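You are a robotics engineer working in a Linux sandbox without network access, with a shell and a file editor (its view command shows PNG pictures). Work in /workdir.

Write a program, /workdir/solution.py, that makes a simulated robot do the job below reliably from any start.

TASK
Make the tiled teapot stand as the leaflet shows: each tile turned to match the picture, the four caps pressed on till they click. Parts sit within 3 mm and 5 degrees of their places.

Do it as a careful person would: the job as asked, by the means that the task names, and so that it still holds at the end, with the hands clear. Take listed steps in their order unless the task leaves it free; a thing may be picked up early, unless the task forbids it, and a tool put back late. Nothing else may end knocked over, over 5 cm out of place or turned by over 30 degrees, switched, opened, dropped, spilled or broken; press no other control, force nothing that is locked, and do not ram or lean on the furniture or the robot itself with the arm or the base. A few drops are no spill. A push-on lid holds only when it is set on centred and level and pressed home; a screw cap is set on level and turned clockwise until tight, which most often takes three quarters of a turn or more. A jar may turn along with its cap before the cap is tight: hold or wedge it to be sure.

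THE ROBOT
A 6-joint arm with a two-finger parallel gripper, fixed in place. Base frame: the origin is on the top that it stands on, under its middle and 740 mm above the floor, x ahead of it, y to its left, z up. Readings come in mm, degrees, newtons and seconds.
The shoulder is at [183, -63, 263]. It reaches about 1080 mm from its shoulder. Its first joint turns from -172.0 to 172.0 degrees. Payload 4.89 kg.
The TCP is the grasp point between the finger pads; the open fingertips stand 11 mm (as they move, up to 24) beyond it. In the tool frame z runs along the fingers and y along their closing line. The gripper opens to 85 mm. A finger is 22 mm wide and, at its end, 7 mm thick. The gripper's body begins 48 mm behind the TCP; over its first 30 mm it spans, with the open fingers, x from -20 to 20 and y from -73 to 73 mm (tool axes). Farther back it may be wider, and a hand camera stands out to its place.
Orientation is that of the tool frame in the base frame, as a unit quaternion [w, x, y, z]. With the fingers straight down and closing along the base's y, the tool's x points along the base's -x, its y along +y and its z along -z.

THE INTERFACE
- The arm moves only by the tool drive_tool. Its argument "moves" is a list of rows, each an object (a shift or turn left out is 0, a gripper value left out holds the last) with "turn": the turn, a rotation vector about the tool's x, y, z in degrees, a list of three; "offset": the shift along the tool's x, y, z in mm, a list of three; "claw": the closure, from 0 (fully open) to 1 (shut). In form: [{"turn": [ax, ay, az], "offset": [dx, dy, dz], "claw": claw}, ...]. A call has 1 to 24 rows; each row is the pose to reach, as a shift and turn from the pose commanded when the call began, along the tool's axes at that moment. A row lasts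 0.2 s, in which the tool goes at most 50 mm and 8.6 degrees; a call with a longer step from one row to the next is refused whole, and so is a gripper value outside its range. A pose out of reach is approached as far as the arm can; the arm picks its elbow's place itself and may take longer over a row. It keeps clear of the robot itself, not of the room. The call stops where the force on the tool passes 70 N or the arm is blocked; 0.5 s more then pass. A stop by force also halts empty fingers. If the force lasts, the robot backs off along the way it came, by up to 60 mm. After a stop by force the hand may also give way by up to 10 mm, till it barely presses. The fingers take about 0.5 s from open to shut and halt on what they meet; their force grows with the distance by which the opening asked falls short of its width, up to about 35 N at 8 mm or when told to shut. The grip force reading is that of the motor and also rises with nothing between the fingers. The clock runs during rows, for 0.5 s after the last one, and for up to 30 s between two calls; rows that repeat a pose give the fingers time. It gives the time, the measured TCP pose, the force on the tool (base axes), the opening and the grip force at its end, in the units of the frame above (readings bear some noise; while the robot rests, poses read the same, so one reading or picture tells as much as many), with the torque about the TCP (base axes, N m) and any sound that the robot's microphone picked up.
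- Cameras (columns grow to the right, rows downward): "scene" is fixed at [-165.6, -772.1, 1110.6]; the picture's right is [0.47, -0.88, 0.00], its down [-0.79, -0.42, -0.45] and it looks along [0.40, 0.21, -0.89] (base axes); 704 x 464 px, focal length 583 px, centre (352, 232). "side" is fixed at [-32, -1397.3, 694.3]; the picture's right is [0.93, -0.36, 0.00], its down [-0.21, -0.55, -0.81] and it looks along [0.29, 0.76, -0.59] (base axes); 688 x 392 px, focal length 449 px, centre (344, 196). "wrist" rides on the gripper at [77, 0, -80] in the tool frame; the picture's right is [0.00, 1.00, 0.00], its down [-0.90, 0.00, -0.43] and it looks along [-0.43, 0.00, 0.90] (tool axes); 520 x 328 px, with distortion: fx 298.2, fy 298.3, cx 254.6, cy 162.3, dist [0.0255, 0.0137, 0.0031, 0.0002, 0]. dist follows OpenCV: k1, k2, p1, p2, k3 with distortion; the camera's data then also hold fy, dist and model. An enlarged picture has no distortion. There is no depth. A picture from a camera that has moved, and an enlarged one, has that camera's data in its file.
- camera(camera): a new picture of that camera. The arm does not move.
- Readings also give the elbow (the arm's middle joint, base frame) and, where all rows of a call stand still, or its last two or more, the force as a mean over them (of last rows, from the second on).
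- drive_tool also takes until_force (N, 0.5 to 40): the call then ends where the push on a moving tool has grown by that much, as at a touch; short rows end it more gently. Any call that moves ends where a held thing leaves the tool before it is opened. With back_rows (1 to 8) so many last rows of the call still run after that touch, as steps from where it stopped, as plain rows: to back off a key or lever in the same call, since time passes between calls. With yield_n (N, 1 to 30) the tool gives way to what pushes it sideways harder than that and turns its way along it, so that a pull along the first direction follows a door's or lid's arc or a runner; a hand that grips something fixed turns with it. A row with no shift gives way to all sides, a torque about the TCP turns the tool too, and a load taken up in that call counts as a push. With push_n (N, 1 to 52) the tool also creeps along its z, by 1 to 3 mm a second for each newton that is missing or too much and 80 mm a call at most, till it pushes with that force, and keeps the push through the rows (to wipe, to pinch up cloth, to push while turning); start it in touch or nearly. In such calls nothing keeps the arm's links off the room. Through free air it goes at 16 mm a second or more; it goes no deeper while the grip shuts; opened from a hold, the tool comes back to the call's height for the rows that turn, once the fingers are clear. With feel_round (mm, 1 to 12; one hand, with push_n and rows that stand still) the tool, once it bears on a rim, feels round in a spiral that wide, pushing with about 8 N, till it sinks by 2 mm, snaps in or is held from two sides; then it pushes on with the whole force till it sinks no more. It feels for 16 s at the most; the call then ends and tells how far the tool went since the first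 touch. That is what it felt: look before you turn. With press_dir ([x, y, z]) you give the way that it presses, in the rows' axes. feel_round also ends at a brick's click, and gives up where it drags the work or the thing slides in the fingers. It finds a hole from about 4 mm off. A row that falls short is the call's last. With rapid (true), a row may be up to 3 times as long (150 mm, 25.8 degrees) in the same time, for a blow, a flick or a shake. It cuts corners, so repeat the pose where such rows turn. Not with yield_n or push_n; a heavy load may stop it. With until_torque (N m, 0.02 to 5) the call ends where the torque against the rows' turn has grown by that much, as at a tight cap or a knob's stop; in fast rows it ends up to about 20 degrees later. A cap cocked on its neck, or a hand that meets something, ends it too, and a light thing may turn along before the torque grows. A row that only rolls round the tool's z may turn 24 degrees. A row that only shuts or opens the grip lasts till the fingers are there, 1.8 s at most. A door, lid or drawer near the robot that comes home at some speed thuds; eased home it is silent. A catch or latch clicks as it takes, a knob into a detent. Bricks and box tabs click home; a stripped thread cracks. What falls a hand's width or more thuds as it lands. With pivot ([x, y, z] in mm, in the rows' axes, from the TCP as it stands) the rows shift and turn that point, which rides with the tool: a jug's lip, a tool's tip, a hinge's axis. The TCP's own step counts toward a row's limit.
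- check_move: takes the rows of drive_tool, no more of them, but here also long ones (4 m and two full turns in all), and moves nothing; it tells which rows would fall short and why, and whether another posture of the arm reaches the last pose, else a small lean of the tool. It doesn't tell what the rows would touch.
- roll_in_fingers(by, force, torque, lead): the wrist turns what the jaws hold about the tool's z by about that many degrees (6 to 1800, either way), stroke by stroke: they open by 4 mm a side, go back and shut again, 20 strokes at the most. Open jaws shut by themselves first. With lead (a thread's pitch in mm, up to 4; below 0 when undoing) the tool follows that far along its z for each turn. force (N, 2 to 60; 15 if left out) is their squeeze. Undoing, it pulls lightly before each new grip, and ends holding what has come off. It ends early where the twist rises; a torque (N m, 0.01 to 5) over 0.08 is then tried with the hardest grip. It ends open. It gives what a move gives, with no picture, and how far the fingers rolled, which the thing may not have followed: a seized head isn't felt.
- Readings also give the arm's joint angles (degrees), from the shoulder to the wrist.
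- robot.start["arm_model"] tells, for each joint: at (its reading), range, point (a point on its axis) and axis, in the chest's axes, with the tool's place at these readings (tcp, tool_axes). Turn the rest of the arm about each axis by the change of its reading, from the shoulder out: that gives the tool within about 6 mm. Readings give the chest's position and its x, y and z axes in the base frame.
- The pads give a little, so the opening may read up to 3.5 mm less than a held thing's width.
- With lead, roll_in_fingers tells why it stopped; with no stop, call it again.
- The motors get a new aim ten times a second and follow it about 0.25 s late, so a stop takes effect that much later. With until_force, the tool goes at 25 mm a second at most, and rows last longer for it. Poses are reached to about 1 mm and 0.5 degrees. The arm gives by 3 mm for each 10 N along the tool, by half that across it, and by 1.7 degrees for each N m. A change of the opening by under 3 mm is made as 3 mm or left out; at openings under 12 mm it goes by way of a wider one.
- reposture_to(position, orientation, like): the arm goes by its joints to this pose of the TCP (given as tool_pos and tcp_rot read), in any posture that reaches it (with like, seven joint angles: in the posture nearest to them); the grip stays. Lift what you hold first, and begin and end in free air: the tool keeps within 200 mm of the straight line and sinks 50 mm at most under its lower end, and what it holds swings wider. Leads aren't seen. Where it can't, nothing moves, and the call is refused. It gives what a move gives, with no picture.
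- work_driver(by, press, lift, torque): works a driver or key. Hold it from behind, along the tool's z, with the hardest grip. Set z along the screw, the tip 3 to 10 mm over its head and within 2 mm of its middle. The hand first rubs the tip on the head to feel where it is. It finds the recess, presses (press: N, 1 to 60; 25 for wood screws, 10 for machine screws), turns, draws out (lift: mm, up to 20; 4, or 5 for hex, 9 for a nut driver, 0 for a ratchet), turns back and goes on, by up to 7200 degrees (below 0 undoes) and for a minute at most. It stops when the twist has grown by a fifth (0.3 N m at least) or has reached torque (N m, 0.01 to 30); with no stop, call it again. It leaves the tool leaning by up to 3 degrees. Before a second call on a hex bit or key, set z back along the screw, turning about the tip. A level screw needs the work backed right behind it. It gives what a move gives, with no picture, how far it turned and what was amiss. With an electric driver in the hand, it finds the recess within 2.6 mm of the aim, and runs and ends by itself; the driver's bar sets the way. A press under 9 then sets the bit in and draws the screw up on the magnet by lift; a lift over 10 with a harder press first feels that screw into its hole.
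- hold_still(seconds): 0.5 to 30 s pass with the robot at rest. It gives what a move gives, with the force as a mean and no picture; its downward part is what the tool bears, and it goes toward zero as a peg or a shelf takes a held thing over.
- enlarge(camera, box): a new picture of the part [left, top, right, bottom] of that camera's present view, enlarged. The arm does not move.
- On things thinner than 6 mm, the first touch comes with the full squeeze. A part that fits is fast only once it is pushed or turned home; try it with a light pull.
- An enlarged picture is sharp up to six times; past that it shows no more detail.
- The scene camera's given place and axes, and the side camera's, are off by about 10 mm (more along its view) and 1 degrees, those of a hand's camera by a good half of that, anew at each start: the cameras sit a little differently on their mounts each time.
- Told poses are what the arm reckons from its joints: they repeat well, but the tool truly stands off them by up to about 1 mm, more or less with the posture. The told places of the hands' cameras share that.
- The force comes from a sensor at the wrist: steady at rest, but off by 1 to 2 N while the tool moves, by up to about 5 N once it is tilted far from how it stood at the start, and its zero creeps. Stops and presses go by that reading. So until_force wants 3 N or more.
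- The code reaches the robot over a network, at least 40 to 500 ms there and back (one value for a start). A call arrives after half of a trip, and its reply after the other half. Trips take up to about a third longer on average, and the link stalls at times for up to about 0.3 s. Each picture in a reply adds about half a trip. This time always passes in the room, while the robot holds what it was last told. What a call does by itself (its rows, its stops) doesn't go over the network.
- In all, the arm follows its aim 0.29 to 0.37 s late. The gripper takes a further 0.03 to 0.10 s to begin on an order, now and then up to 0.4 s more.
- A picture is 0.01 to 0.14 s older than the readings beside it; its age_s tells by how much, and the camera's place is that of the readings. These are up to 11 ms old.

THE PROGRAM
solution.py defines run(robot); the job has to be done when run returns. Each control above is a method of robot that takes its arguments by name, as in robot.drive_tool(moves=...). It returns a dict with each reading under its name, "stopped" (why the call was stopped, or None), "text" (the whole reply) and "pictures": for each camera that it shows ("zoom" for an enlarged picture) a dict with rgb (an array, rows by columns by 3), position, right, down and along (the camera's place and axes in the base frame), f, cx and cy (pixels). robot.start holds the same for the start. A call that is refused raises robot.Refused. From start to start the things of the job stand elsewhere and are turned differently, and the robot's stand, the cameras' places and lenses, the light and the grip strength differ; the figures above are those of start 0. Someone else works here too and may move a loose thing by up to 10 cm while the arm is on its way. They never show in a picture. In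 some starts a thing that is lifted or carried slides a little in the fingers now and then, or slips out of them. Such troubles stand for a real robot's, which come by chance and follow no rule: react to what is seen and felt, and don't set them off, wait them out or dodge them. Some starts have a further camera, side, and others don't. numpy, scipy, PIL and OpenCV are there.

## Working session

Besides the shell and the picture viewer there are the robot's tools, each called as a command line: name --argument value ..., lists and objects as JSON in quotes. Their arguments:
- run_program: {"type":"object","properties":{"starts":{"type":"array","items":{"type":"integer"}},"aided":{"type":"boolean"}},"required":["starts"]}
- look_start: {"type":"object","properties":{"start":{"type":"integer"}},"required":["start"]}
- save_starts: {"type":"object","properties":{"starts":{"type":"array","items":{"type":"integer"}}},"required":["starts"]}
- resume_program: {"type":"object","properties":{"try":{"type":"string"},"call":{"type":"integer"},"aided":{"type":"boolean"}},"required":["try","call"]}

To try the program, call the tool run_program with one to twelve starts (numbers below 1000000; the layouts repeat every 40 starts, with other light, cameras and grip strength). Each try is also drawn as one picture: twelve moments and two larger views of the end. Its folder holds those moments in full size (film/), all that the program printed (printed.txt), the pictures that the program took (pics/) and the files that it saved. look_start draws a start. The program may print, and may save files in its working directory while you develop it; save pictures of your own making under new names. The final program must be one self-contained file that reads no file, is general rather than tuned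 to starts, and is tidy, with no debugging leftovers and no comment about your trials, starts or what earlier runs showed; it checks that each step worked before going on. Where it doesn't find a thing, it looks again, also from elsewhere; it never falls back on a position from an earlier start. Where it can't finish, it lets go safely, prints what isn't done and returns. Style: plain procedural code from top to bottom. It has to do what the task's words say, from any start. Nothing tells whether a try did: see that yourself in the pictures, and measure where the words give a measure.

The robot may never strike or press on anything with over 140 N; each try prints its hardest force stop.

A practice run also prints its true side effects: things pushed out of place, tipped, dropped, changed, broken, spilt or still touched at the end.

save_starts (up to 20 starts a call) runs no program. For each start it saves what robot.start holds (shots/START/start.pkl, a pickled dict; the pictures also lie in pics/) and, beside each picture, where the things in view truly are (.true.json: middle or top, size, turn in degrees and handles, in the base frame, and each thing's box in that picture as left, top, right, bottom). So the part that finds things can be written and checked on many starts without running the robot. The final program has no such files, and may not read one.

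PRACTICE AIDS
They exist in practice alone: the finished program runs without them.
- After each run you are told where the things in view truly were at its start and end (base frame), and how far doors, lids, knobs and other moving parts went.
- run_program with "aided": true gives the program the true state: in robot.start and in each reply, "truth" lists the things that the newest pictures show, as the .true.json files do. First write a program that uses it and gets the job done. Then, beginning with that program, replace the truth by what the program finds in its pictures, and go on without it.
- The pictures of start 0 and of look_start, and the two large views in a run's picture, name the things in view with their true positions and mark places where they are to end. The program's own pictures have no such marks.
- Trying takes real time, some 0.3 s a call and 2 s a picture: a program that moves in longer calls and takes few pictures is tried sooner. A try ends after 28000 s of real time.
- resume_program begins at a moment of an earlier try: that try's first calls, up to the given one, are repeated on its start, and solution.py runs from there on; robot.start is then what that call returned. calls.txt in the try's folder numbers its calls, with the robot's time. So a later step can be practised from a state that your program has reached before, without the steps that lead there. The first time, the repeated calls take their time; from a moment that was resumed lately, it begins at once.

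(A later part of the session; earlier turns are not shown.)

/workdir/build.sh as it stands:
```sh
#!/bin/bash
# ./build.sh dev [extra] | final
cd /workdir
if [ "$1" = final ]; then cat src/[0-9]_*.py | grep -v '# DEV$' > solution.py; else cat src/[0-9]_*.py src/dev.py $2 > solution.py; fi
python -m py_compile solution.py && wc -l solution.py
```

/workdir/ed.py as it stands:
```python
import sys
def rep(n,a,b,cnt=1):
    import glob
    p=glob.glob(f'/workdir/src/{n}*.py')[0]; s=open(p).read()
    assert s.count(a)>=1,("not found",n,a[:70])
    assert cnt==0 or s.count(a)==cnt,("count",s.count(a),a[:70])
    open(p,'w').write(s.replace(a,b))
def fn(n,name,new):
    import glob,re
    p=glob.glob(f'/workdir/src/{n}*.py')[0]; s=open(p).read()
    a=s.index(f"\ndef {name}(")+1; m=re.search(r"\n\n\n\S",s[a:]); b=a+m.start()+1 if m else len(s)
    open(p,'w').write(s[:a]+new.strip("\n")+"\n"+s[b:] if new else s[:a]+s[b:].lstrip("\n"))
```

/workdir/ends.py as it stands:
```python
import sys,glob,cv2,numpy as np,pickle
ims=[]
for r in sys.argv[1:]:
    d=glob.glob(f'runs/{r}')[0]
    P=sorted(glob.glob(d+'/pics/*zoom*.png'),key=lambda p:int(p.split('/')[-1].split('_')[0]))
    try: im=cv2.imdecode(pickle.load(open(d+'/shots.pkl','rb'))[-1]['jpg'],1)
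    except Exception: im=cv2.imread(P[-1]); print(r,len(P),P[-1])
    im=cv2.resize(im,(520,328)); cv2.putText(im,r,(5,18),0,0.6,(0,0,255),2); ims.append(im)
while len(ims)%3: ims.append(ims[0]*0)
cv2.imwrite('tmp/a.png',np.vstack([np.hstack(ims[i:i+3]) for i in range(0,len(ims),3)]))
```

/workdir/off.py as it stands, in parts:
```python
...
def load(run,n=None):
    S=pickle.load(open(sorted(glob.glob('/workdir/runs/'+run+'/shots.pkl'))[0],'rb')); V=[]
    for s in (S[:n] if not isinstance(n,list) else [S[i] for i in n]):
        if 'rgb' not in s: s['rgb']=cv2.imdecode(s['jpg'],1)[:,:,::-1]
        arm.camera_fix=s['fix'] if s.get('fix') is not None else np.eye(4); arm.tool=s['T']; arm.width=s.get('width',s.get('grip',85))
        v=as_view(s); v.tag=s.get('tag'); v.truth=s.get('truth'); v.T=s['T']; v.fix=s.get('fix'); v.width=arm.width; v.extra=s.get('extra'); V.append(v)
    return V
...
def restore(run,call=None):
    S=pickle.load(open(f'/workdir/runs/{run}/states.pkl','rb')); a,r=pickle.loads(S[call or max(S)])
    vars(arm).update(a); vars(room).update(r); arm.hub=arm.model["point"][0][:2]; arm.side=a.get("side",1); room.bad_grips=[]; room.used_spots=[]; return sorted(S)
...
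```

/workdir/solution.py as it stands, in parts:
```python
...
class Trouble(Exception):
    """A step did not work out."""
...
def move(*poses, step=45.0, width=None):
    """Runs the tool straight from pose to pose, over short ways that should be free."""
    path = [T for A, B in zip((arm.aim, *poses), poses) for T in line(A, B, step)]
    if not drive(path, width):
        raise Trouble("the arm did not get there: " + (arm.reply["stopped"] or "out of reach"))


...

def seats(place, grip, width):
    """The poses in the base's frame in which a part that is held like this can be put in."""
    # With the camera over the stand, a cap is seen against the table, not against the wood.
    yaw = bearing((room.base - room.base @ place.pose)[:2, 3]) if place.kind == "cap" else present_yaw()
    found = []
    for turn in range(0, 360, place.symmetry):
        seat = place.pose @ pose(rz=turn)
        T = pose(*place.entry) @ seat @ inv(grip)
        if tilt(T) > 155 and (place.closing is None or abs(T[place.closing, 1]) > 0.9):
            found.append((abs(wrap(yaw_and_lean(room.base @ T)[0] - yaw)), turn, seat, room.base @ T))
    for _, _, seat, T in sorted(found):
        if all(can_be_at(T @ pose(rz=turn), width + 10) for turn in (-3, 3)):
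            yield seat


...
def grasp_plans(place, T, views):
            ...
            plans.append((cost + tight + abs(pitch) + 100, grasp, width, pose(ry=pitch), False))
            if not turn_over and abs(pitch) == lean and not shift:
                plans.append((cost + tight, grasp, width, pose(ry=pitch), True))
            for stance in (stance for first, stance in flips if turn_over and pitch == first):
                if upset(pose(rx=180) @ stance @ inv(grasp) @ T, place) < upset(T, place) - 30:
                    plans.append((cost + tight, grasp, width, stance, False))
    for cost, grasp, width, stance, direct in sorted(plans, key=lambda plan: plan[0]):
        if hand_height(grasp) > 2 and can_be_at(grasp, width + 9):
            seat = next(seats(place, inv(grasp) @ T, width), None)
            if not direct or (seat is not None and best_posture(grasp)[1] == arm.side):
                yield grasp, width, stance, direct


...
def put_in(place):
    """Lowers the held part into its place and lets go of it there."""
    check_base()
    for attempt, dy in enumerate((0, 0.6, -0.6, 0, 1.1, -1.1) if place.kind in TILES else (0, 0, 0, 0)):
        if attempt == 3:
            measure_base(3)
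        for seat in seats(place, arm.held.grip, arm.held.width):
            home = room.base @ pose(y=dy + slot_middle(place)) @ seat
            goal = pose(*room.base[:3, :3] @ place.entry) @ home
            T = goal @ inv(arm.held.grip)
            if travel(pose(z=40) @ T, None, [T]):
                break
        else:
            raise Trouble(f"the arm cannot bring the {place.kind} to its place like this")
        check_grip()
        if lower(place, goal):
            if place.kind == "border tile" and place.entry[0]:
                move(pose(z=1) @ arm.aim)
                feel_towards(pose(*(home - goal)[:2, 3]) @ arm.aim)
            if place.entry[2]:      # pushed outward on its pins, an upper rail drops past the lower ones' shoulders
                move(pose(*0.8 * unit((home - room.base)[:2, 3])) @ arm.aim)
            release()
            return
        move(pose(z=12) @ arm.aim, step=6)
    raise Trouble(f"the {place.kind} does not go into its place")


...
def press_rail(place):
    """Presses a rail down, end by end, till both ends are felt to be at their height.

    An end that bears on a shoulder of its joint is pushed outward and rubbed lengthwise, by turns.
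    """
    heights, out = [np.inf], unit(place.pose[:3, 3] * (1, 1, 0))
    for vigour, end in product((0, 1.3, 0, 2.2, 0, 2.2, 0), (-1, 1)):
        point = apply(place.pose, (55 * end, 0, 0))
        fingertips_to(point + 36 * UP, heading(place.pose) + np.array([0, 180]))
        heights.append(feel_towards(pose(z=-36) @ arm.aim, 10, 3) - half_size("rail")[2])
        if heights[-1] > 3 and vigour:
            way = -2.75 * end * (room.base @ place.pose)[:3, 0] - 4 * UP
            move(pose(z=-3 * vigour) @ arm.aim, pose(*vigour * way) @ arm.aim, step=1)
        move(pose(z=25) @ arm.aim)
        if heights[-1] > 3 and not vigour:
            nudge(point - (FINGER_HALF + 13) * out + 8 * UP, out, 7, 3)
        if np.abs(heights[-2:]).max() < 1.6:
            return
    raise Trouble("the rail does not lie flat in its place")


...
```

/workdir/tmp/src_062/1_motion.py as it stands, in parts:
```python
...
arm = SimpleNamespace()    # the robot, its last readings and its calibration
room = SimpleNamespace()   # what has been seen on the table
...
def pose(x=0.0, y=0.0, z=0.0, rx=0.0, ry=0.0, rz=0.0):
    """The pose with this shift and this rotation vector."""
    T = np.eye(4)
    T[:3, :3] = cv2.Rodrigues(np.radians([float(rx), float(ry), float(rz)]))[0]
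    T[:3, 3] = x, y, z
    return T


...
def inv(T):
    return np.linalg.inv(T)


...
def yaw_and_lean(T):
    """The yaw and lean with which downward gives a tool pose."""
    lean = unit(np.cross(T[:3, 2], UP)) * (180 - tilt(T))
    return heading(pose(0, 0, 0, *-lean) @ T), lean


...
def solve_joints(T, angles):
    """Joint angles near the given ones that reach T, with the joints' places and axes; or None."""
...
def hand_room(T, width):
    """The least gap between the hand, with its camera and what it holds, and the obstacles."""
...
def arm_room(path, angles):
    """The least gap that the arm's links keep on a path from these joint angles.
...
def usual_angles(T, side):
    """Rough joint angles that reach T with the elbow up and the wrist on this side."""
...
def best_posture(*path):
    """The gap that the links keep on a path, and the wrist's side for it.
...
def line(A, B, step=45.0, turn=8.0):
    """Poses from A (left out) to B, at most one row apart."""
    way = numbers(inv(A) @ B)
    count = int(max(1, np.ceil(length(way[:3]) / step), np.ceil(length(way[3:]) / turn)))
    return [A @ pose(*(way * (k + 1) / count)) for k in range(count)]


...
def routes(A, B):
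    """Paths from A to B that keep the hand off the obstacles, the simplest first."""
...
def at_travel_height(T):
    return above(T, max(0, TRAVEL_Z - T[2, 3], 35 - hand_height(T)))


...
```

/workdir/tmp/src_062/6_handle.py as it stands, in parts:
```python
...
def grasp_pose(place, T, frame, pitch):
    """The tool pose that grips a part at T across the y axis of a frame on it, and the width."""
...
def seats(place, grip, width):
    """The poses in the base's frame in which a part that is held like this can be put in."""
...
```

run_program --starts '[369,371,390,391,392,393,394,395,396,397,398,399]'

```text
start 369: the program ran to its end; ended at 1419 s after 915 calls; force stops 0; side effects: none; picture: runs/062_start369/film.png
truly, at the start (base frame, mm): slate base middle [296.0, -566.0, 18.0], turned -80.0 degrees; flower tile middle [314.0, -377.0, 16.0], turned 42.0 degrees; border tile middle [220.0, -174.0, 16.0], turned -2.0 degrees; corner tile middle [400.0, -260.0, 16.0], turned -92.0 degrees; border tile middle [310.0, -174.0, 16.0], turned -86.0 degrees; corner tile middle [220.0, -260.0, 16.0], turned 2.0 degrees; border tile middle [455.0, -326.0, 14.0], turned 80.0 degrees; corner tile middle [312.0, -287.0, 16.0], turned -83.0 degrees; border tile middle [380.0, -190.0, 16.0], turned 118.0 degrees; corner tile middle [220.0, -346.0, 16.0], turned -178.0 degrees; frame rail middle [207.0, -699.0, 9.0], turned -179.0 degrees; frame rail middle [291.0, -838.0, 16.0], turned 61.0 degrees; frame rail middle [379.0, -846.0, 16.0], turned -91.0 degrees; frame rail middle [431.0, -846.0, 16.0], turned -91.0 degrees; corner cap middle [92.0, -778.0, 6.0], turned 95.0 degrees; corner cap middle [31.0, -891.0, 6.0], turned -105.0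 degrees
truly, at the end (base frame, mm): slate base middle [296.0, -566.0, 18.0], turned -80.0 degrees; flower tile middle [295.0, -567.0, 21.0], turned 10.0 degrees; border tile middle [305.0, -614.0, 21.0], turned 10.0 degrees; corner tile middle [239.0, -528.0, 21.0], turned -80.0 degrees; border tile middle [343.0, -558.0, 21.0], turned 100.0 degrees; corner tile middle [334.0, -510.0, 21.0], turned -170.0 degrees; border tile middle [248.0, -575.0, 21.0], turned -80.0 degrees; corner tile middle [257.0, -623.0, 21.0], turned 10.0 degrees; border tile middle [287.0, -519.0, 21.0], turned -169.0 degrees; corner tile middle [352.0, -606.0, 21.0], turned 101.0 degrees; frame rail middle [311.0, -647.0, 21.0], turned 11.0 degrees; frame rail middle [281.0, -486.0, 21.0], turned 10.0 degrees; frame rail middle [377.0, -552.0, 21.0], turned 100.0 degrees; frame rail middle [215.0, -582.0, 21.0], turned -79.0 degrees; corner cap middle [230.0, -662.0, 35.0], turned -59.0 degrees; corner cap middle [200.0, -501.0, 35.0], turned 175.0 degrees
A step failed: the border tile is no longer where it was seen.
The stand is finished.

start 371: the program ran to its end; ended at 1962 s after 1253 calls; force stops 0; side effects: none; picture: runs/062_start371/film.png
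truly, at the start (base frame, mm): slate base middle [406.0, 56.0, 18.0], turned -46.0 degrees; flower tile middle [316.0, 185.0, 15.0], turned -90.0 degrees; border tile middle [66.0, 245.0, 16.0], turned 43.0 degrees; corner tile middle [289.0, 360.0, 13.0], turned 123.0 degrees; border tile middle [98.0, 347.0, 14.0], turned 157.0 degrees; corner tile middle [127.0, 184.0, 16.0], turned 47.0 degrees; border tile middle [374.0, 240.0, 14.0], turned -151.0 degrees; corner tile middle [302.0, 277.0, 16.0], turned -38.0 degrees; border tile middle [174.0, 428.0, 13.0], turned 19.0 degrees; corner tile middle [233.0, 116.0, 16.0], turned -136.0 degrees; frame rail middle [566.0, -198.0, 16.0], turned -45.0 degrees; frame rail middle [603.0, -161.0, 16.0], turned -45.0 degrees; frame rail middle [643.0, -121.0, 16.0], turned -45.0 degrees; frame rail middle [680.0, -84.0, 16.0], turned -45.0 degrees; corner cap middle [366.0, -244.0, 6.0], turned 70.0 degrees; corner cap middle [408.0, -347.0, 6.0], turned 164.0 degrees
truly, at the end (base frame, mm): slate base middle [406.0, 56.0, 18.0], turned -46.0 degrees; flower tile middle [406.0, 57.0, 21.0], turned -136.0 degrees; border tile middle [373.0, 92.0, 21.0], turned -136.0 degrees; corner tile middle [474.0, 55.0, 21.0], turned 134.0 degrees; border tile middle [372.0, 23.0, 21.0], turned -46.0 degrees; corner tile middle [405.0, -12.0, 21.0], turned 44.0 degrees; border tile middle [441.0, 90.0, 21.0], turned 134.0 degrees; corner tile middle [338.0, 58.0, 21.0], turned -46.0 degrees; border tile middle [440.0, 22.0, 21.0], turned 44.0 degrees; corner tile middle [408.0, 125.0, 21.0], turned -136.0 degrees; frame rail middle [463.0, -3.0, 21.0], turned 44.0 degrees; frame rail middle [350.0, 116.0, 21.0], turned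 44.0 degrees; frame rail middle [466.0, 113.0, 21.0], turned 134.0 degrees; frame rail middle [347.0, -1.0, 21.0], turned -46.0 degrees; corner cap middle [290.0, 59.0, 35.0], turned 173.0 degrees; corner cap middle [409.0, 172.0, 35.0], turned 178.0 degrees
The stand is finished.

start 390: the program ran to its end; ended at 1319 s after 1011 calls; force stops 0; side effects: none; picture: runs/062_start390/film.png
truly, at the start (base frame, mm): slate base middle [340.0, -570.0, 18.0], turned -93.0 degrees; flower tile middle [329.0, -366.0, 16.0], turned -16.0 degrees; border tile middle [224.0, -154.0, 16.0], turned -3.0 degrees; corner tile middle [434.0, -220.0, 16.0], turned -50.0 degrees; border tile middle [314.0, -156.0, 16.0], turned -87.0 degrees; corner tile middle [222.0, -240.0, 16.0], turned 1.0 degrees; border tile middle [400.0, -330.0, 16.0], turned 176.0 degrees; corner tile middle [307.0, -280.0, 16.0], turned 108.0 degrees; border tile middle [389.0, -125.0, 16.0], turned 168.0 degrees; corner tile middle [220.0, -326.0, 16.0], turned -179.0 degrees; frame rail middle [264.0, -869.0, 16.0], turned -89.0 degrees; frame rail middle [316.0, -868.0, 16.0], turned -89.0 degrees; frame rail middle [373.0, -867.0, 16.0], turned -89.0 degrees; frame rail middle [425.0, -866.0, 16.0], turned -89.0 degrees; corner cap middle [88.0, -712.0, 6.0], turned 19.0 degrees; corner cap middle [225.0, -923.0, 15.0], turned -76.0 degrees
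truly, at the end (base frame, mm): 
A step failed: the pictures of the base do not agree.
The stand is finished.

start 391: the program ran to its end; ended at 1492 s after 1037 calls; force stops 0; side effects: none; picture: runs/062_start391/film.png
truly, at the start (base frame, mm): slate base middle [305.0, -514.0, 18.0], turned -76.0 degrees; flower tile middle [331.0, -327.0, 16.0], turned -114.0 degrees; border tile middle [220.0, -124.0, 16.0], turned -2.0 degrees; corner tile middle [400.0, -210.0, 16.0], turned -92.0 degrees; border tile middle [310.0, -124.0, 16.0], turned -86.0 degrees; corner tile middle [220.0, -210.0, 16.0], turned 2.0 degrees; border tile middle [400.0, -296.0, 16.0], turned 177.0 degrees; corner tile middle [315.0, -218.0, 16.0], turned 76.0 degrees; border tile middle [454.0, -78.0, 14.0], turned -150.0 degrees; corner tile middle [220.0, -296.0, 16.0], turned -178.0 degrees; frame rail middle [267.0, -798.0, 16.0], turned -91.0 degrees; frame rail middle [319.0, -800.0, 16.0], turned -91.0 degrees; frame rail middle [376.0, -801.0, 16.0], turned -91.0 degrees; frame rail middle [428.0, -802.0, 16.0], turned -91.0 degrees; corner cap middle [116.0, -675.0, 6.0], turned 87.0 degrees; corner cap middle [122.0, -848.0, 6.0], turned -158.0 degrees
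truly, at the end (base frame, mm): slate base middle [305.0, -514.0, 18.0], turned -76.0 degrees; flower tile middle [305.0, -514.0, 21.0], turned -76.0 degrees; border tile middle [259.0, -526.0, 21.0], turned -76.0 degrees; corner tile middle [246.0, -479.0, 21.0], turned -75.0 degrees; border tile middle [293.0, -467.0, 21.0], turned -166.0 degrees; corner tile middle [363.0, -548.0, 21.0], turned 104.0 degrees; border tile middle [317.0, -561.0, 21.0], turned 14.0 degrees; corner tile middle [339.0, -455.0, 21.0], turned -166.0 degrees; border tile middle [352.0, -501.0, 21.0], turned 105.0 degrees; corner tile middle [270.0, -573.0, 21.0], turned 14.0 degrees; frame rail middle [285.0, -434.0, 21.0], turned -166.0 degrees; frame rail middle [326.0, -594.0, 21.0], turned 14.0 degrees; frame rail middle [385.0, -494.0, 21.0], turned 104.0 degrees; frame rail middle [226.0, -535.0, 21.0], turned -76.0 degrees; corner cap middle [246.0, -614.0, 35.0], turned -64.0 degrees; corner cap middle [364.0, -414.0, 35.0], turned -143.0 degrees
A step failed: the rail does not lie flat in its place.
The stand is finished.

start 392: the program ran to its end; ended at 1317 s after 968 calls; force stops 0; side effects: none; picture: runs/062_start392/film.png
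truly, at the start (base frame, mm): slate base middle [290.0, -571.0, 18.0], turned -91.0 degrees; flower tile middle [310.0, -346.0, 16.0], turned -87.0 degrees; border tile middle [220.0, -174.0, 16.0], turned -2.0 degrees; corner tile middle [400.0, -260.0, 16.0], turned -92.0 degrees; border tile middle [286.0, -188.0, 16.0], turned -10.0 degrees; corner tile middle [220.0, -260.0, 16.0], turned 2.0 degrees; border tile middle [410.0, -395.0, 14.0], turned -20.0 degrees; corner tile middle [310.0, -260.0, 16.0], turned 88.0 degrees; border tile middle [458.0, -157.0, 14.0], turned 116.0 degrees; corner tile middle [220.0, -346.0, 16.0], turned -178.0 degrees; frame rail middle [276.0, -850.0, 16.0], turned -93.0 degrees; frame rail middle [328.0, -852.0, 16.0], turned -93.0 degrees; frame rail middle [385.0, -855.0, 16.0], turned -93.0 degrees; frame rail middle [437.0, -858.0, 16.0], turned -93.0 degrees; corner cap middle [217.0, -739.0, 15.0], turned 7.0 degrees; corner cap middle [102.0, -807.0, 6.0], turned 143.0 degrees
truly, at the end (base frame, mm): slate base middle [290.0, -571.0, 18.0], turned -91.0 degrees; flower tile middle [290.0, -572.0, 21.0], turned -91.0 degrees; border tile middle [291.0, -524.0, 21.0], turned 179.0 degrees; corner tile middle [339.0, -523.0, 21.0], turned 179.0 degrees; border tile middle [289.0, -620.0, 21.0], turned -1.0 degrees; corner tile middle [241.0, -619.0, 21.0], turned -1.0 degrees; border tile middle [241.0, -571.0, 21.0], turned -91.0 degrees; corner tile middle [243.0, -522.0, 21.0], turned -91.0 degrees; border tile middle [338.0, -572.0, 21.0], turned 89.0 degrees; corner tile middle [337.0, -621.0, 21.0], turned 89.0 degrees; frame rail middle [289.0, -653.0, 21.0], turned 179.0 degrees; frame rail middle [291.0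, -489.0, 21.0], turned 179.0 degrees; frame rail middle [372.0, -573.0, 21.0], turned -91.0 degrees; frame rail middle [207.0, -570.0, 21.0], turned -91.0 degrees; corner cap middle [206.0, -652.0, 35.0], turned -159.0 degrees; corner cap middle [209.0, -488.0, 35.0], turned 67.0 degrees
A step failed: the arm stopped on its way: stopped in row 14: the held thing left the tool; the commanded pose is now the measured one.
The stand is finished.

start 393: the program ran to its end; ended at 1287 s after 875 calls; force stops 0; side effects: none; picture: runs/062_start393/film.png
truly, at the start (base frame, mm): slate base middle [294.0, -570.0, 18.0], turned -90.0 degrees; flower tile middle [303.0, -333.0, 16.0], turned 54.0 degrees; border tile middle [228.0, -173.0, 16.0], turned -4.0 degrees; corner tile middle [431.0, -278.0, 16.0], turned -23.0 degrees; border tile middle [318.0, -175.0, 16.0], turned -88.0 degrees; corner tile middle [225.0, -259.0, 16.0], turned 0.0 degrees; border tile middle [385.0, -367.0, 16.0], turned 99.0 degrees; corner tile middle [315.0, -261.0, 16.0], turned 86.0 degrees; border tile middle [415.0, -124.0, 13.0], turned -115.0 degrees; corner tile middle [223.0, -345.0, 16.0], turned -180.0 degrees; frame rail middle [272.0, -869.0, 16.0], turned -87.0 degrees; frame rail middle [323.0, -807.0, 16.0], turned 85.0 degrees; frame rail middle [381.0, -862.0, 16.0], turned -87.0 degrees; frame rail middle [433.0, -860.0, 16.0], turned -87.0 degrees; corner cap middle [126.0, -712.0, 6.0], turned 76.0 degrees; corner cap middle [209.0, -979.0, 15.0], turned 110.0 degrees
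truly, at the end (base frame, mm): slate base middle [294.0, -570.0, 18.0], turned -90.0 degrees; flower tile middle [294.0, -570.0, 21.0], turned 90.0 degrees; border tile middle [342.0, -569.0, 21.0], turned 90.0 degrees; corner tile middle [246.0, -522.0, 21.0], turned -90.0 degrees; border tile middle [294.0, -619.0, 21.0], turned 0.0 degrees; corner tile middle [342.0, -521.0, 21.0], turned -180.0 degrees; border tile middle [294.0, -522.0, 21.0], turned -180.0 degrees; corner tile middle [342.0, -617.0, 21.0], turned 90.0 degrees; border tile middle [246.0, -570.0, 21.0], turned -90.0 degrees; corner tile middle [246.0, -619.0, 21.0], turned 0.0 degrees; frame rail middle [293.0, -488.0, 21.0], turned -180.0 degrees; frame rail middle [294.0, -652.0, 21.0], turned 0.0 degrees; frame rail middle [377.0, -570.0, 21.0], turned -90.0 degrees; frame rail middle [212.0, -570.0, 21.0], turned 90.0 degrees; corner cap middle [213.0, -653.0, 35.0], turned -44.0 degrees; corner cap middle [377.0, -652.0, 35.0], turned -55.0 degrees
The stand is finished.

start 394: the program ran to its end; ended at 2008 s after 1322 calls; force stops 0; side effects: none; picture: runs/062_start394/film.png
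truly, at the start (base frame, mm): slate base middle [390.0, 35.0, 18.0], turned -72.0 degrees; flower tile middle [271.0, 190.0, 16.0], turned -147.0 degrees; border tile middle [58.0, 260.0, 16.0], turned 41.0 degrees; corner tile middle [291.0, 352.0, 15.0], turned -149.0 degrees; border tile middle [100.0, 342.0, 16.0], turned -171.0 degrees; corner tile middle [118.0, 197.0, 16.0], turned 45.0 degrees; border tile middle [307.0, 259.0, 16.0], turned -140.0 degrees; corner tile middle [204.0, 221.0, 16.0], turned 34.0 degrees; border tile middle [168.0, 422.0, 16.0], turned -112.0 degrees; corner tile middle [177.0, 135.0, 16.0], turned -135.0 degrees; frame rail middle [582.0, -154.0, 16.0], turned -77.0 degrees; frame rail middle [745.0, -189.0, 16.0], turned 42.0 degrees; frame rail middle [657.0, -108.0, 16.0], turned -49.0 degrees; frame rail middle [696.0, -74.0, 16.0], turned -49.0 degrees; corner cap middle [468.0, -187.0, 15.0], turned 35.0 degrees; corner cap middle [628.0, -339.0, 6.0], turned -4.0 degrees
truly, at the end (base frame, mm): slate base middle [390.0, 35.0, 18.0], turned -72.0 degrees; flower tile middle [390.0, 35.0, 21.0], turned -162.0 degrees; border tile middle [405.0, -10.0, 21.0], turned 18.0 degrees; corner tile middle [451.0, 4.0, 21.0], turned 108.0 degrees; border tile middle [375.0, 81.0, 21.0], turned -162.0 degrees; corner tile middle [329.0, 66.0, 21.0], turned -72.0 degrees; border tile middle [344.0, 20.0, 21.0], turned -72.0 degrees; corner tile middle [359.0, -26.0, 21.0], turned 18.0 degrees; border tile middle [436.0, 51.0, 21.0], turned 108.0 degrees; corner tile middle [420.0, 97.0, 21.0], turned -162.0 degrees; frame rail middle [364.0, 113.0, 21.0], turned 19.0 degrees; frame rail middle [415.0, -43.0, 21.0], turned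 18.0 degrees; frame rail middle [467.0, 61.0, 21.0], turned -72.0 degrees; frame rail middle [312.0, 9.0, 21.0], turned -72.0 degrees; corner cap middle [338.0, -69.0, 35.0], turned 159.0 degrees; corner cap middle [493.0, -17.0, 35.0], turned 82.0 degrees
A step failed: the corner tile is no longer where it was seen.
A step failed: the cap is no longer where it was seen.
The stand is finished.

start 395: the program ran to its end; ended at 1369 s after 928 calls; force stops 0; side effects: none; picture: runs/062_start395/film.png
truly, at the start (base frame, mm): slate base middle [351.0, -507.0, 18.0], turned -90.0 degrees; flower tile middle [314.0, -334.0, 16.0], turned 7.0 degrees; border tile middle [220.0, -124.0, 16.0], turned -2.0 degrees; corner tile middle [460.0, -233.0, 13.0], turned 107.0 degrees; border tile middle [369.0, -91.0, 16.0], turned 7.0 degrees; corner tile middle [220.0, -210.0, 16.0], turned 2.0 degrees; border tile middle [412.0, -334.0, 16.0], turned 5.0 degrees; corner tile middle [325.0, -215.0, 16.0], turned -156.0 degrees; border tile middle [441.0, -131.0, 16.0], turned 16.0 degrees; corner tile middle [220.0, -296.0, 16.0], turned -178.0 degrees; frame rail middle [266.0, -925.0, 16.0], turned 80.0 degrees; frame rail middle [312.0, -790.0, 16.0], turned -90.0 degrees; frame rail middle [369.0, -790.0, 16.0], turned -90.0 degrees; frame rail middle [421.0, -790.0, 16.0], turned -90.0 degrees; corner cap middle [177.0, -671.0, 15.0], turned -17.0 degrees; corner cap middle [136.0, -918.0, 6.0], turned 77.0 degrees
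truly, at the end (base frame, mm): slate base middle [351.0, -507.0, 18.0], turned -90.0 degrees; flower tile middle [352.0, -506.0, 21.0], turned 0.0 degrees; border tile middle [352.0, -555.0, 21.0], turned 0.0 degrees; corner tile middle [303.0, -555.0, 21.0], turned 0.0 degrees; border tile middle [351.0, -458.0, 21.0], turned -180.0 degrees; corner tile middle [399.0, -458.0, 21.0], turned -180.0 degrees; border tile middle [304.0, -506.0, 21.0], turned -90.0 degrees; corner tile middle [303.0, -458.0, 21.0], turned -90.0 degrees; border tile middle [400.0, -506.0, 21.0], turned 90.0 degrees; corner tile middle [400.0, -554.0, 21.0], turned 90.0 degrees; frame rail middle [352.0, -589.0, 21.0], turned 0.0 degrees; frame rail middle [352.0, -425.0, 21.0], turned 0.0 degrees; frame rail middle [434.0, -506.0, 21.0], turned -90.0 degrees; frame rail middle [269.0, -507.0, 21.0], turned 90.0 degrees; corner cap middle [434.0, -589.0, 35.0], turned -122.0 degrees; corner cap middle [269.0, -425.0, 35.0], turned -13.0 degrees
The stand is finished.

start 396: the program ran to its end; ended at 1401 s after 985 calls; force stops 0; side effects: none; picture: runs/062_start396/film.png
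truly, at the start (base frame, mm): slate base middle [316.0, -571.0, 18.0], turned -96.0 degrees; flower tile middle [317.0, -319.0, 16.0], turned -173.0 degrees; border tile middle [220.0, -171.0, 16.0], turned 1.0 degrees; corner tile middle [404.0, -248.0, 16.0], turned -89.0 degrees; border tile middle [330.0, -152.0, 16.0], turned 67.0 degrees; corner tile middle [224.0, -257.0, 16.0], turned 5.0 degrees; border tile middle [393.0, -394.0, 12.0], turned -1.0 degrees; corner tile middle [314.0, -252.0, 16.0], turned 91.0 degrees; border tile middle [448.0, -176.0, 16.0], turned 156.0 degrees; corner tile middle [228.0, -343.0, 16.0], turned -175.0 degrees; frame rail middle [195.0, -690.0, 9.0], turned -178.0 degrees; frame rail middle [316.0, -838.0, 16.0], turned -91.0 degrees; frame rail middle [373.0, -839.0, 16.0], turned -91.0 degrees; frame rail middle [425.0, -840.0, 16.0], turned -91.0 degrees; corner cap middle [54.0, -745.0, 6.0], turned -144.0 degrees; corner cap middle [55.0, -910.0, 6.0], turned -173.0 degrees
truly, at the end (base frame, mm): 
A step failed: the arm stopped on its way: stopped in row 13: the held thing left the tool; the commanded pose is now the measured one.
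A step failed: the rail is no longer where it was seen.
A step failed: the arm did not get there: stopped in row 6: the held thing left the tool; the commanded pose is now the measured one.
A step failed: the arm stopped on its way: stopped in row 8: the held thing left the tool; the commanded pose is now the measured one.
A step failed: the border tile did not come up cleanly.
The stand is finished.

start 397: the program ran to its end; ended at 1533 s after 1040 calls; force stops 0; side effects: none; picture: runs/062_start397/film.png
truly, at the start (base frame, mm): slate base middle [299.0, -568.0, 18.0], turned -97.0 degrees; flower tile middle [295.0, -334.0, 16.0], turned -32.0 degrees; border tile middle [220.0, -174.0, 16.0], turned -2.0 degrees; corner tile middle [437.0, -249.0, 16.0], turned 45.0 degrees; border tile middle [317.0, -143.0, 16.0], turned 129.0 degrees; corner tile middle [220.0, -260.0, 16.0], turned 2.0 degrees; border tile middle [447.0, -399.0, 14.0], turned 42.0 degrees; corner tile middle [290.0, -244.0, 16.0], turned -106.0 degrees; border tile middle [400.0, -174.0, 16.0], turned -88.0 degrees; corner tile middle [220.0, -346.0, 16.0], turned -178.0 degrees; frame rail middle [273.0, -834.0, 16.0], turned -87.0 degrees; frame rail middle [325.0, -831.0, 16.0], turned -87.0 degrees; frame rail middle [382.0, -827.0, 16.0], turned -87.0 degrees; frame rail middle [434.0, -825.0, 16.0], turned -87.0 degrees; corner cap middle [182.0, -775.0, 15.0], turned 2.0 degrees; corner cap middle [-23.0, -848.0, 6.0], turned 83.0 degrees
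truly, at the end (base frame, mm): 
A step failed: the arm stopped on its way: stopped in row 13: the held thing left the tool; the commanded pose is now the measured one.
A step failed: the arm cannot bring the corner tile to its place like this.
A step failed: the arm cannot bring the corner tile to its place like this.
The stand is finished.

start 398: the program ran to its end; ended at 1139 s after 866 calls; force stops 0; side effects: none; picture: runs/062_start398/film.png
truly, at the start (base frame, mm): slate base middle [294.0, -577.0, 18.0], turned -93.0 degrees; flower tile middle [327.0, -369.0, 16.0], turned 56.0 degrees; border tile middle [220.0, -174.0, 16.0], turned -2.0 degrees; corner tile middle [459.0, -272.0, 14.0], turned -48.0 degrees; border tile middle [312.0, -148.0, 16.0], turned 124.0 degrees; corner tile middle [220.0, -260.0, 16.0], turned 2.0 degrees; border tile middle [414.0, -381.0, 16.0], turned 99.0 degrees; corner tile middle [308.0, -237.0, 16.0], turned 96.0 degrees; border tile middle [392.0, -142.0, 16.0], turned 34.0 degrees; corner tile middle [241.0, -387.0, 16.0], turned -178.0 degrees; frame rail middle [269.0, -846.0, 16.0], turned -87.0 degrees; frame rail middle [321.0, -843.0, 16.0], turned -87.0 degrees; frame rail middle [378.0, -840.0, 16.0], turned -87.0 degrees; frame rail middle [430.0, -837.0, 16.0], turned -87.0 degrees; corner cap middle [180.0, -762.0, 15.0], turned -6.0 degrees; corner cap middle [185.0, -920.0, 15.0], turned 22.0 degrees
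truly, at the end (base frame, mm): 
The stand is finished.

start 399: the program ran to its end; ended at 1402 s after 997 calls; force stops 0; side effects: none; picture: runs/062_start399/film.png
truly, at the start (base frame, mm): slate base middle [312.0, -554.0, 18.0], turned -113.0 degrees; flower tile middle [303.0, -386.0, 16.0], turned -90.0 degrees; border tile middle [220.0, -174.0, 16.0], turned -2.0 degrees; corner tile middle [316.0, -301.0, 16.0], turned -22.0 degrees; border tile middle [315.0, -149.0, 16.0], turned -101.0 degrees; corner tile middle [220.0, -260.0, 16.0], turned 2.0 degrees; border tile middle [427.0, -375.0, 16.0], turned 42.0 degrees; corner tile middle [289.0, -221.0, 16.0], turned 170.0 degrees; border tile middle [420.0, -144.0, 16.0], turned 58.0 degrees; corner tile middle [220.0, -346.0, 16.0], turned -178.0 degrees; frame rail middle [278.0, -842.0, 16.0], turned -91.0 degrees; frame rail middle [328.0, -899.0, 16.0], turned -103.0 degrees; frame rail middle [387.0, -844.0, 16.0], turned -91.0 degrees; frame rail middle [439.0, -845.0, 16.0], turned -91.0 degrees; corner cap middle [110.0, -735.0, 6.0], turned -147.0 degrees; corner cap middle [113.0, -816.0, 6.0], turned 168.0 degrees
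truly, at the end (base frame, mm): slate base middle [312.0, -554.0, 18.0], turned -113.0 degrees; flower tile middle [312.0, -554.0, 21.0], turned -113.0 degrees; border tile middle [331.0, -510.0, 21.0], turned 157.0 degrees; corner tile middle [249.0, -580.0, 21.0], turned -23.0 degrees; border tile middle [294.0, -599.0, 21.0], turned -23.0 degrees; corner tile middle [338.0, -618.0, 21.0], turned 67.0 degrees; border tile middle [268.0, -535.0, 21.0], turned -113.0 degrees; corner tile middle [287.0, -491.0, 21.0], turned -113.0 degrees; border tile middle [357.0, -573.0, 21.0], turned 67.0 degrees; corner tile middle [376.0, -528.0, 21.0], turned 157.0 degrees; frame rail middle [344.0, -478.0, 21.0], turned 157.0 degrees; frame rail middle [281.0, -630.0, 21.0], turned 157.0 degrees; frame rail middle [237.0, -522.0, 21.0], turned -113.0 degrees; frame rail middle [388.0, -586.0, 21.0], turned -113.0 degrees; corner cap middle [420.0, -510.0, 35.0], turned 11.0 degrees; corner cap middle [205.0, -598.0, 35.0], turned 179.0 degrees
A step failed: the cap is no longer where it was seen.
The stand is finished.
```

```bash
cd /workdir; cp -r src tmp/src_062; ./build.sh final; cp solution.py tmp/final_062.py; python ends.py 061_start360 062_start390 062_start396 062_start397 062_start398 062_start391; t=$(grep "lie flat" runs/062_start391/log.txt | awk -F'[][|]' '{print $2+0}'); ./lg 062_start391 $((t-175)) $((t+70)) 120 | grep -v "placed.*tile"
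```

```text
1922 solution.py
[ 958|170] rail top 27.98 -0.02 [ 0.2 -0.1 1.3]
[ 971|171] base check [0.29 0.09 0.01] 0.99
[ 975|172] placed rail [0.13 0.21 0.11] [0. 0. 0.01] q 0.96
[ 975|172] ===== rail [82. 0.] call 693
[ 977|173] base check [ 0.35 -0.09 -0.09] 0.96
[ 991|176] examine rail [ 376.58 -800.99 16.4 ] 2.0 [(0.97, 3)]
[ 994|178] -> [ 376.62 -801.17 16.31] yaw 88.56 tilt 180.0 q 0.96 
[ 994|178] plan cost 254.45 yaw 88.56 lean 0.0 stance [0. 0. 0.] True room 98.94
[1000|179] pregrasp [ 0.29 0.44 0.22 -0.01 -0.03 0.02] 0.85
[1005|179] gripped 17.8 of 18.0 force [0.1 0.4 0.8] [ 0.19 -0.65 -0.19 -0.08 0.24 0.02]
[1008|180] held [ 0.02 0.68 -0.01] [-0.34 0.17 0. ] at [-23.22 0.17 25.41] q 0.82 w 17.8 
[1011|181] base check [ 0.32 0.22 -0. ] 0.83
[1014|182] held [0. 0.07 0. ] [ 0.11 -0. -0. ] at [-23.12 0.17 25.41] q 0.77 w 17.8 
[1020|182] lined up 2 [-0.63 0.45 0.02 0.55]
[1023|182] lowered [ 0.25 0.25 -0.63 0.01 0.38 0.12] F [ 0.7 -0.3 2.6] [0.14, 0.11, 0.02]
[1024|182] pushed out [ 0.7 -0.3 2.9]
[1032|182] rail top 27.98 -0.02 [0.1 0.9 1.8]
[1038|182] rail top 44.08 16.08 [ 0.5 -2.3 1.9]
[1047|182] pushed 7 [0.2 0.3 0.1] [64.97 55.01 52.5 ]
[1055|182] rail top 21.18 -7.0 [0.3 0.5 0.7]
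[1062|182] rail top 21.18 -7.0 [0. 0.3 1.9]
[1068|182] rail top 21.18 -7.0 [0.4 0.3 0.5]
[1075|182] rail top 21.18 -7.0 [0.5 0.3 0.8]
[1082|182] rail top 20.98 -7.0 [-0.2 0.4 0.1]
[1088|182] rail top 20.98 -7.0 [-0.3 1.3 2.4]
[1094|182] rail top 21.28 -7.0 [0. 0.6 1.1]
[1101|182] rail top 21.08 -7.0 [0.5 0.7 1.4]
[1108|182] rail top 21.28 -7.0 [0.1 0.1 0.2]
[1114|182] rail top 21.08 -7.0 [0.3 0.9 2.7]
[1121|182] rail top 20.78 -7.0 [0.9 0. 0.6]
[1128|182] rail top 20.98 -7.0 [-0.3 1.1 1. ]
[1128|182] TROUBLE the rail does not lie flat in its place
[1128|182] ===== rail [82. 0.] call 794
[1131|183] base check [ 0.14 -0.5 0.01] 0.98
[1144|186] examine rail [ 385.06 -493.79 21. ] 3.0 [(0.8, 136)]
[1146|188] -> [ 374.56 -354. 15.06] yaw 117.28 tilt 90.07 q 0.8 
[1149|189] examine rail [ 374.56 -354. 15.06] 2.0 [(0.97, 4)]
[1151|191] -> [ 373.36 -354. 16.46] yaw 116.87 tilt 90.3 q 0.84 
[1151|191] plan cost 305.06 yaw 116.86 lean 4.51 stance [-50. 0. 0.] False room 121.91
[1158|192] pregrasp [-0.67 0.11 0.33 -0.02 -0.11 -0.13] 0.97
[1162|192] gripped 14.0 of 14.0 force [-0.3 -0.1 0.8] [ 0.56 0.61 0.58 0.11 -0.21 -0.05]
[1165|193] held [-0.02 -0. 0.21] [-0.26 -0.02 -0. ] at [-23.32 -0.02 26.86] q 0.97 w 14.0 
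[1174|195] free spot [ -0.2 -712.84 0. ] 0.17 -0.22 0.16
[1185|195] set down -0.69 [ -0.49 -712.6 10.66] 140.13
[1193|196] examine rail [ -0.49 -712.6 8. ] 1.5 [(1.0, 6)]
[1196|198] -> [ 5.65 -716.9 7.59] yaw 57.13 tilt 180.0 q 0.93 
[1196|198] plan cost 266.71 yaw 57.13 lean 0.0 stance [0. 0. 0.] True room 409.03
```

View /workdir/tmp/a.png

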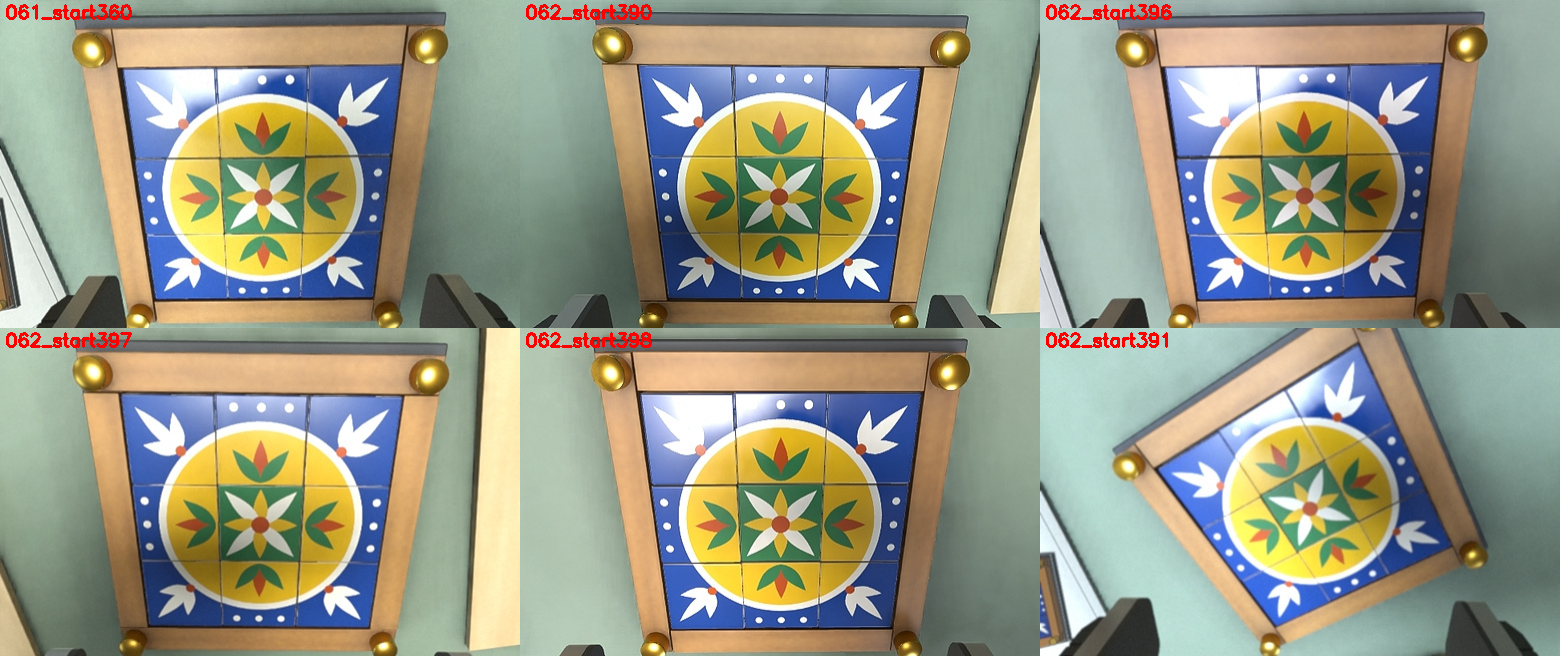

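```bash
cd /workdir; t=$(grep "cannot bring" runs/062_start397/log.txt | head -1 | awk -F'[][|]' '{print $2+0}'); awk -F'[][|]' -v a=$((t-30)) -v b=$((t+110)) '$2+0>=a && $2+0<=b' runs/062_start397/log.txt | grep -v -e lies -e placed -e anchor | sed 's/  */ /g' | cut -c1-125 | uniq | awk '!/check:/ || c++%6==0' | head -36
```

```text
[ 734|128] pushed 20.9 [-0.2 0.6 0.4] [-83.13 48.14 43.2 ]
[ 737|129] ===== corner tile [-48. -48.] call 524
[ 739|130] examine corner tile [ 219.23 -346. 20. ] 0.93 [(0.94, 88), (0.92, 0), (0.66, 43)]
[ 742|132] -> [ 220.23 -346.03 16.22] yaw 2.02 tilt 0.0 q 1.0 
[ 742|132] plan cost 195.92 yaw 92.02 lean 0.0 stance [0. 0. 0.] True room 62.18
[ 748|133] pregrasp [-0.37 0.12 -0.68 0.05 -0.03 -0.05] 1.0
[ 753|133] gripped 47.9 of 47.44 force [-0.1 0.5 0.6] [ 0.04 -0.16 -0.29 0.16 0. 0.23]
[ 758|134] base check [0.34 0.26 0.17] 0.92
[ 758|134] TROUBLE the arm cannot bring the corner tile to its place like this
[ 765|136] free spot [ 93. -568.46 0. ] 0.11 0.11 0.13
[ 771|136] set down -0.04 [ 93.19 -568.28 6.56] 0.24
[ 773|136] ===== corner tile [-48. -48.] call 554
[ 775|137] examine corner tile [ 93.19 -568.28 8. ] 1.5 [(0.91, 3), (0.55, 146), (0.52, 160)]
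[ 779|139] -> [ 93.16 -568.43 6.74] yaw -6.96 tilt 0.0 q 0.83 
[ 779|139] plan cost 206.62 yaw 83.04 lean 0.0 stance [0. 0. 0.] True room 267.01
[ 784|140] pregrasp [-0.21 -0.11 0.01 0.01 -0.04 -0.03] 1.0
[ 789|140] gripped 47.9 of 47.44 force [0.9 0.2 0.2] [ 0.18 0.42 -0.36 -0.16 0.01 -0.23]
[ 794|141] base check [0.04 0.12 0.13] 0.9
[ 794|141] TROUBLE the arm cannot bring the corner tile to its place like this
[ 799|142] free spot [ 13. -674.46 0. ] 0.11 0.11 0.14
[ 805|142] set down 0.29 [ 12.77 -674.71 6.84] 0.11
[ 808|142] ===== corner tile [-48. -48.] call 581
[ 814|144] examine corner tile [ 231. -670.46 20. ] 0.0 [(0.63, 88), (0.68, 207), (0.51, 120)]
[ 817|146] -> [ 431. -618.46 13.5 ] yaw 0.0 tilt 0.0 q 0.0 
[ 824|149] base check [-0.06 0.02 0.08] 0.88
[ 849|152] examine corner tile [ 12.77 -674.71 8. ] 1.5 [(0.88, 3)]
[ 863|154] -> [ 12.38 -675.52 8.48] yaw 12.88 tilt 0.0 q 1.0 
[ 863|154] plan cost 190.49 yaw -77.12 lean 0.0 stance [0. 0. 0.] True room 432.65
```

```bash
cd /workdir; cat > /tmp/t.py <<'E'
import sys; sys.path.insert(0,'/workdir')
from off import *
import off
for run,call,shot,k,flip in (('062_start397',554,140,9,0),):
    restore(run,call)
    S=pickle.load(open(f'/workdir/runs/{run}/shots.pkl','rb'))
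    arm.aim=S[shot]['aim']; arm.width=47.9
    place=room.places[k]
    T=pose(93.16,-568.43,6.74,rz=-6.96); g,_=grasp_pose(place,T,pose(93.16,-568.43,6.74,rz=83.04),0)
    arm.held=SimpleNamespace(kind=place.kind,grip=inv(g)@T,width=47.44)
    arm.angles=solve_joints(arm.aim,usual_angles(arm.aim,1))[0]
    print(place.pose[:2,3],arm.aim[:3,3],yaw_and_lean(arm.aim),arm.angles,arm.model['range'][-1],hand_room(arm.aim,47.9))
    for seat in seats(place,arm.held.grip,47.44):
        goal=pose(*room.base[:3,:3]@place.entry)@room.base@seat; P=goal@inv(arm.held.grip); U=pose(z=40)@P
        end=at_travel_height(U)
        print(P[:3,3],yaw_and_lean(P)[0],hand_room(P,57),hand_room(U,47.9),best_posture(end,*line(end,U,25),P),solve_joints(U,usual_angles(U,1))[0])
        print([round(float(arm_room(m,arm.angles))) if arm_room(m,arm.angles)>-1e3 else None for m in routes(at_travel_height(arm.aim),end)][:40])
E
python /tmp/t.py; grep -c "cannot bring" runs/06[0-2]*/log.txt | grep -v ":0"
```

```text
[-48. -48.] [ 235.16 -518.76  104.25] (np.float64(83.05520839504295), array([-0., -0.,  0.])) [-85.49  25.13   0.   115.16 140.29  90.    11.45] [-175.  175.] 246.84257219303333
runs/060_start336/log.txt:1
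runs/062_start397/log.txt:2
```

```bash
cd /workdir; cat >> /tmp/t.py <<'E'
    P=room.base@pose(*place.entry)@place.pose@inv(arm.held.grip)
    for turn in (-4,-3,-2,0,2,3,4):
        Q=P@pose(rz=turn); s=solve_joints(Q,usual_angles(Q,1))
        print(turn,round(yaw_and_lean(Q)[0],1),round(hand_room(Q,57)),best_posture(Q),None if s is None else s[0])
E
python /tmp/t.py
```

```text
[-48. -48.] [ 235.16 -518.76  104.25] (np.float64(83.05520839504295), array([-0., -0.,  0.])) [-85.49  25.13   0.   115.16 140.29  90.    11.45] [-175.  175.] 246.84257219303333
-4 -92.9 224 (np.float64(5.569123580150261), 1) [ -86.83   40.18    0.    101.75  141.93   90.   -173.89]
-3 -93.9 224 (np.float64(10.568945515325083), 1) [ -86.83   40.18    0.    101.75  141.93   90.   -172.89]
-2 -94.9 224 (np.float64(15.56877601675069), 1) [ -86.83   40.18    0.    101.75  141.93   90.   -171.89]
0 -96.9 224 (np.float64(25.56846291960582), 1) [ -86.83   40.18    0.    101.76  141.93   90.   -169.89]
2 -98.9 225 (np.float64(35.56818466945302), 1) [ -86.83   40.18    0.    101.76  141.93   90.   -167.89]
3 -99.9 225 (np.float64(40.56805871966404), 1) [ -86.83   40.18    0.    101.76  141.93   90.   -166.89]
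4 -100.9 225 (np.float64(45.56794160414384), 1) [ -86.83   40.18    0.    101.76  141.93   90.   -165.89]
```

```bash
cd /workdir; python - <<'E'
from ed import *
rep(6,'''def seats(place, grip, width):
    """The poses in the base's frame in which a part that is held like this can be put in."""''','''def seats(place, grip, width, spare):
    """The poses in the base's frame in which a part that is held like this can be put in, with a turn to spare."""''')
rep(6,'for turn in (-3, 3)):','for turn in (-spare, spare)):')
rep(6,'seats(place, inv(grasp) @ T, width)','seats(place, inv(grasp) @ T, width, 3.5)')
rep(6,'seats(place, arm.held.grip, arm.held.width)','seats(place, arm.held.grip, arm.held.width, 2)')
rep(6,'''        move(pose(z=25) @ arm.aim)
        if heights[-1] > 3 and not vigour:''','''        move(pose(z=25) @ arm.aim)
        if heights[-1] < -5:
            raise Trouble("the rail is not felt in its place")
        if heights[-1] > 3 and not vigour:''')
E
./build.sh final; python lint.py | cut -c1-200; awk 'length>120' solution.py; grep -n -E "DEV|log\(\"|dev_|open\(|pickle|truth" solution.py; grep -n "seats(" solution.py; cp solution.py tmp/final_063.py; cp -r src tmp/src_063
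```

```text
1924 solution.py
[]
['arm.adrift', 'arm.aim', 'arm.angles', 'arm.camera_fix', 'arm.camera_mount', 'arm.chest', 'arm.clicks', 'arm.held', 'arm.hub', 'arm.lens', 'arm.model', 'arm.pictures', 'arm.reply', 'arm.robot', 'arm.
["# Weights on log(red, green, blue) by which a material's edge makes a step of at least 1."]
1284:def seats(place, grip, width, spare):
1346:            seat = next(seats(place, inv(grasp) @ T, width, 3.5), None)
1626:        for seat in seats(place, arm.held.grip, arm.held.width, 2):
```

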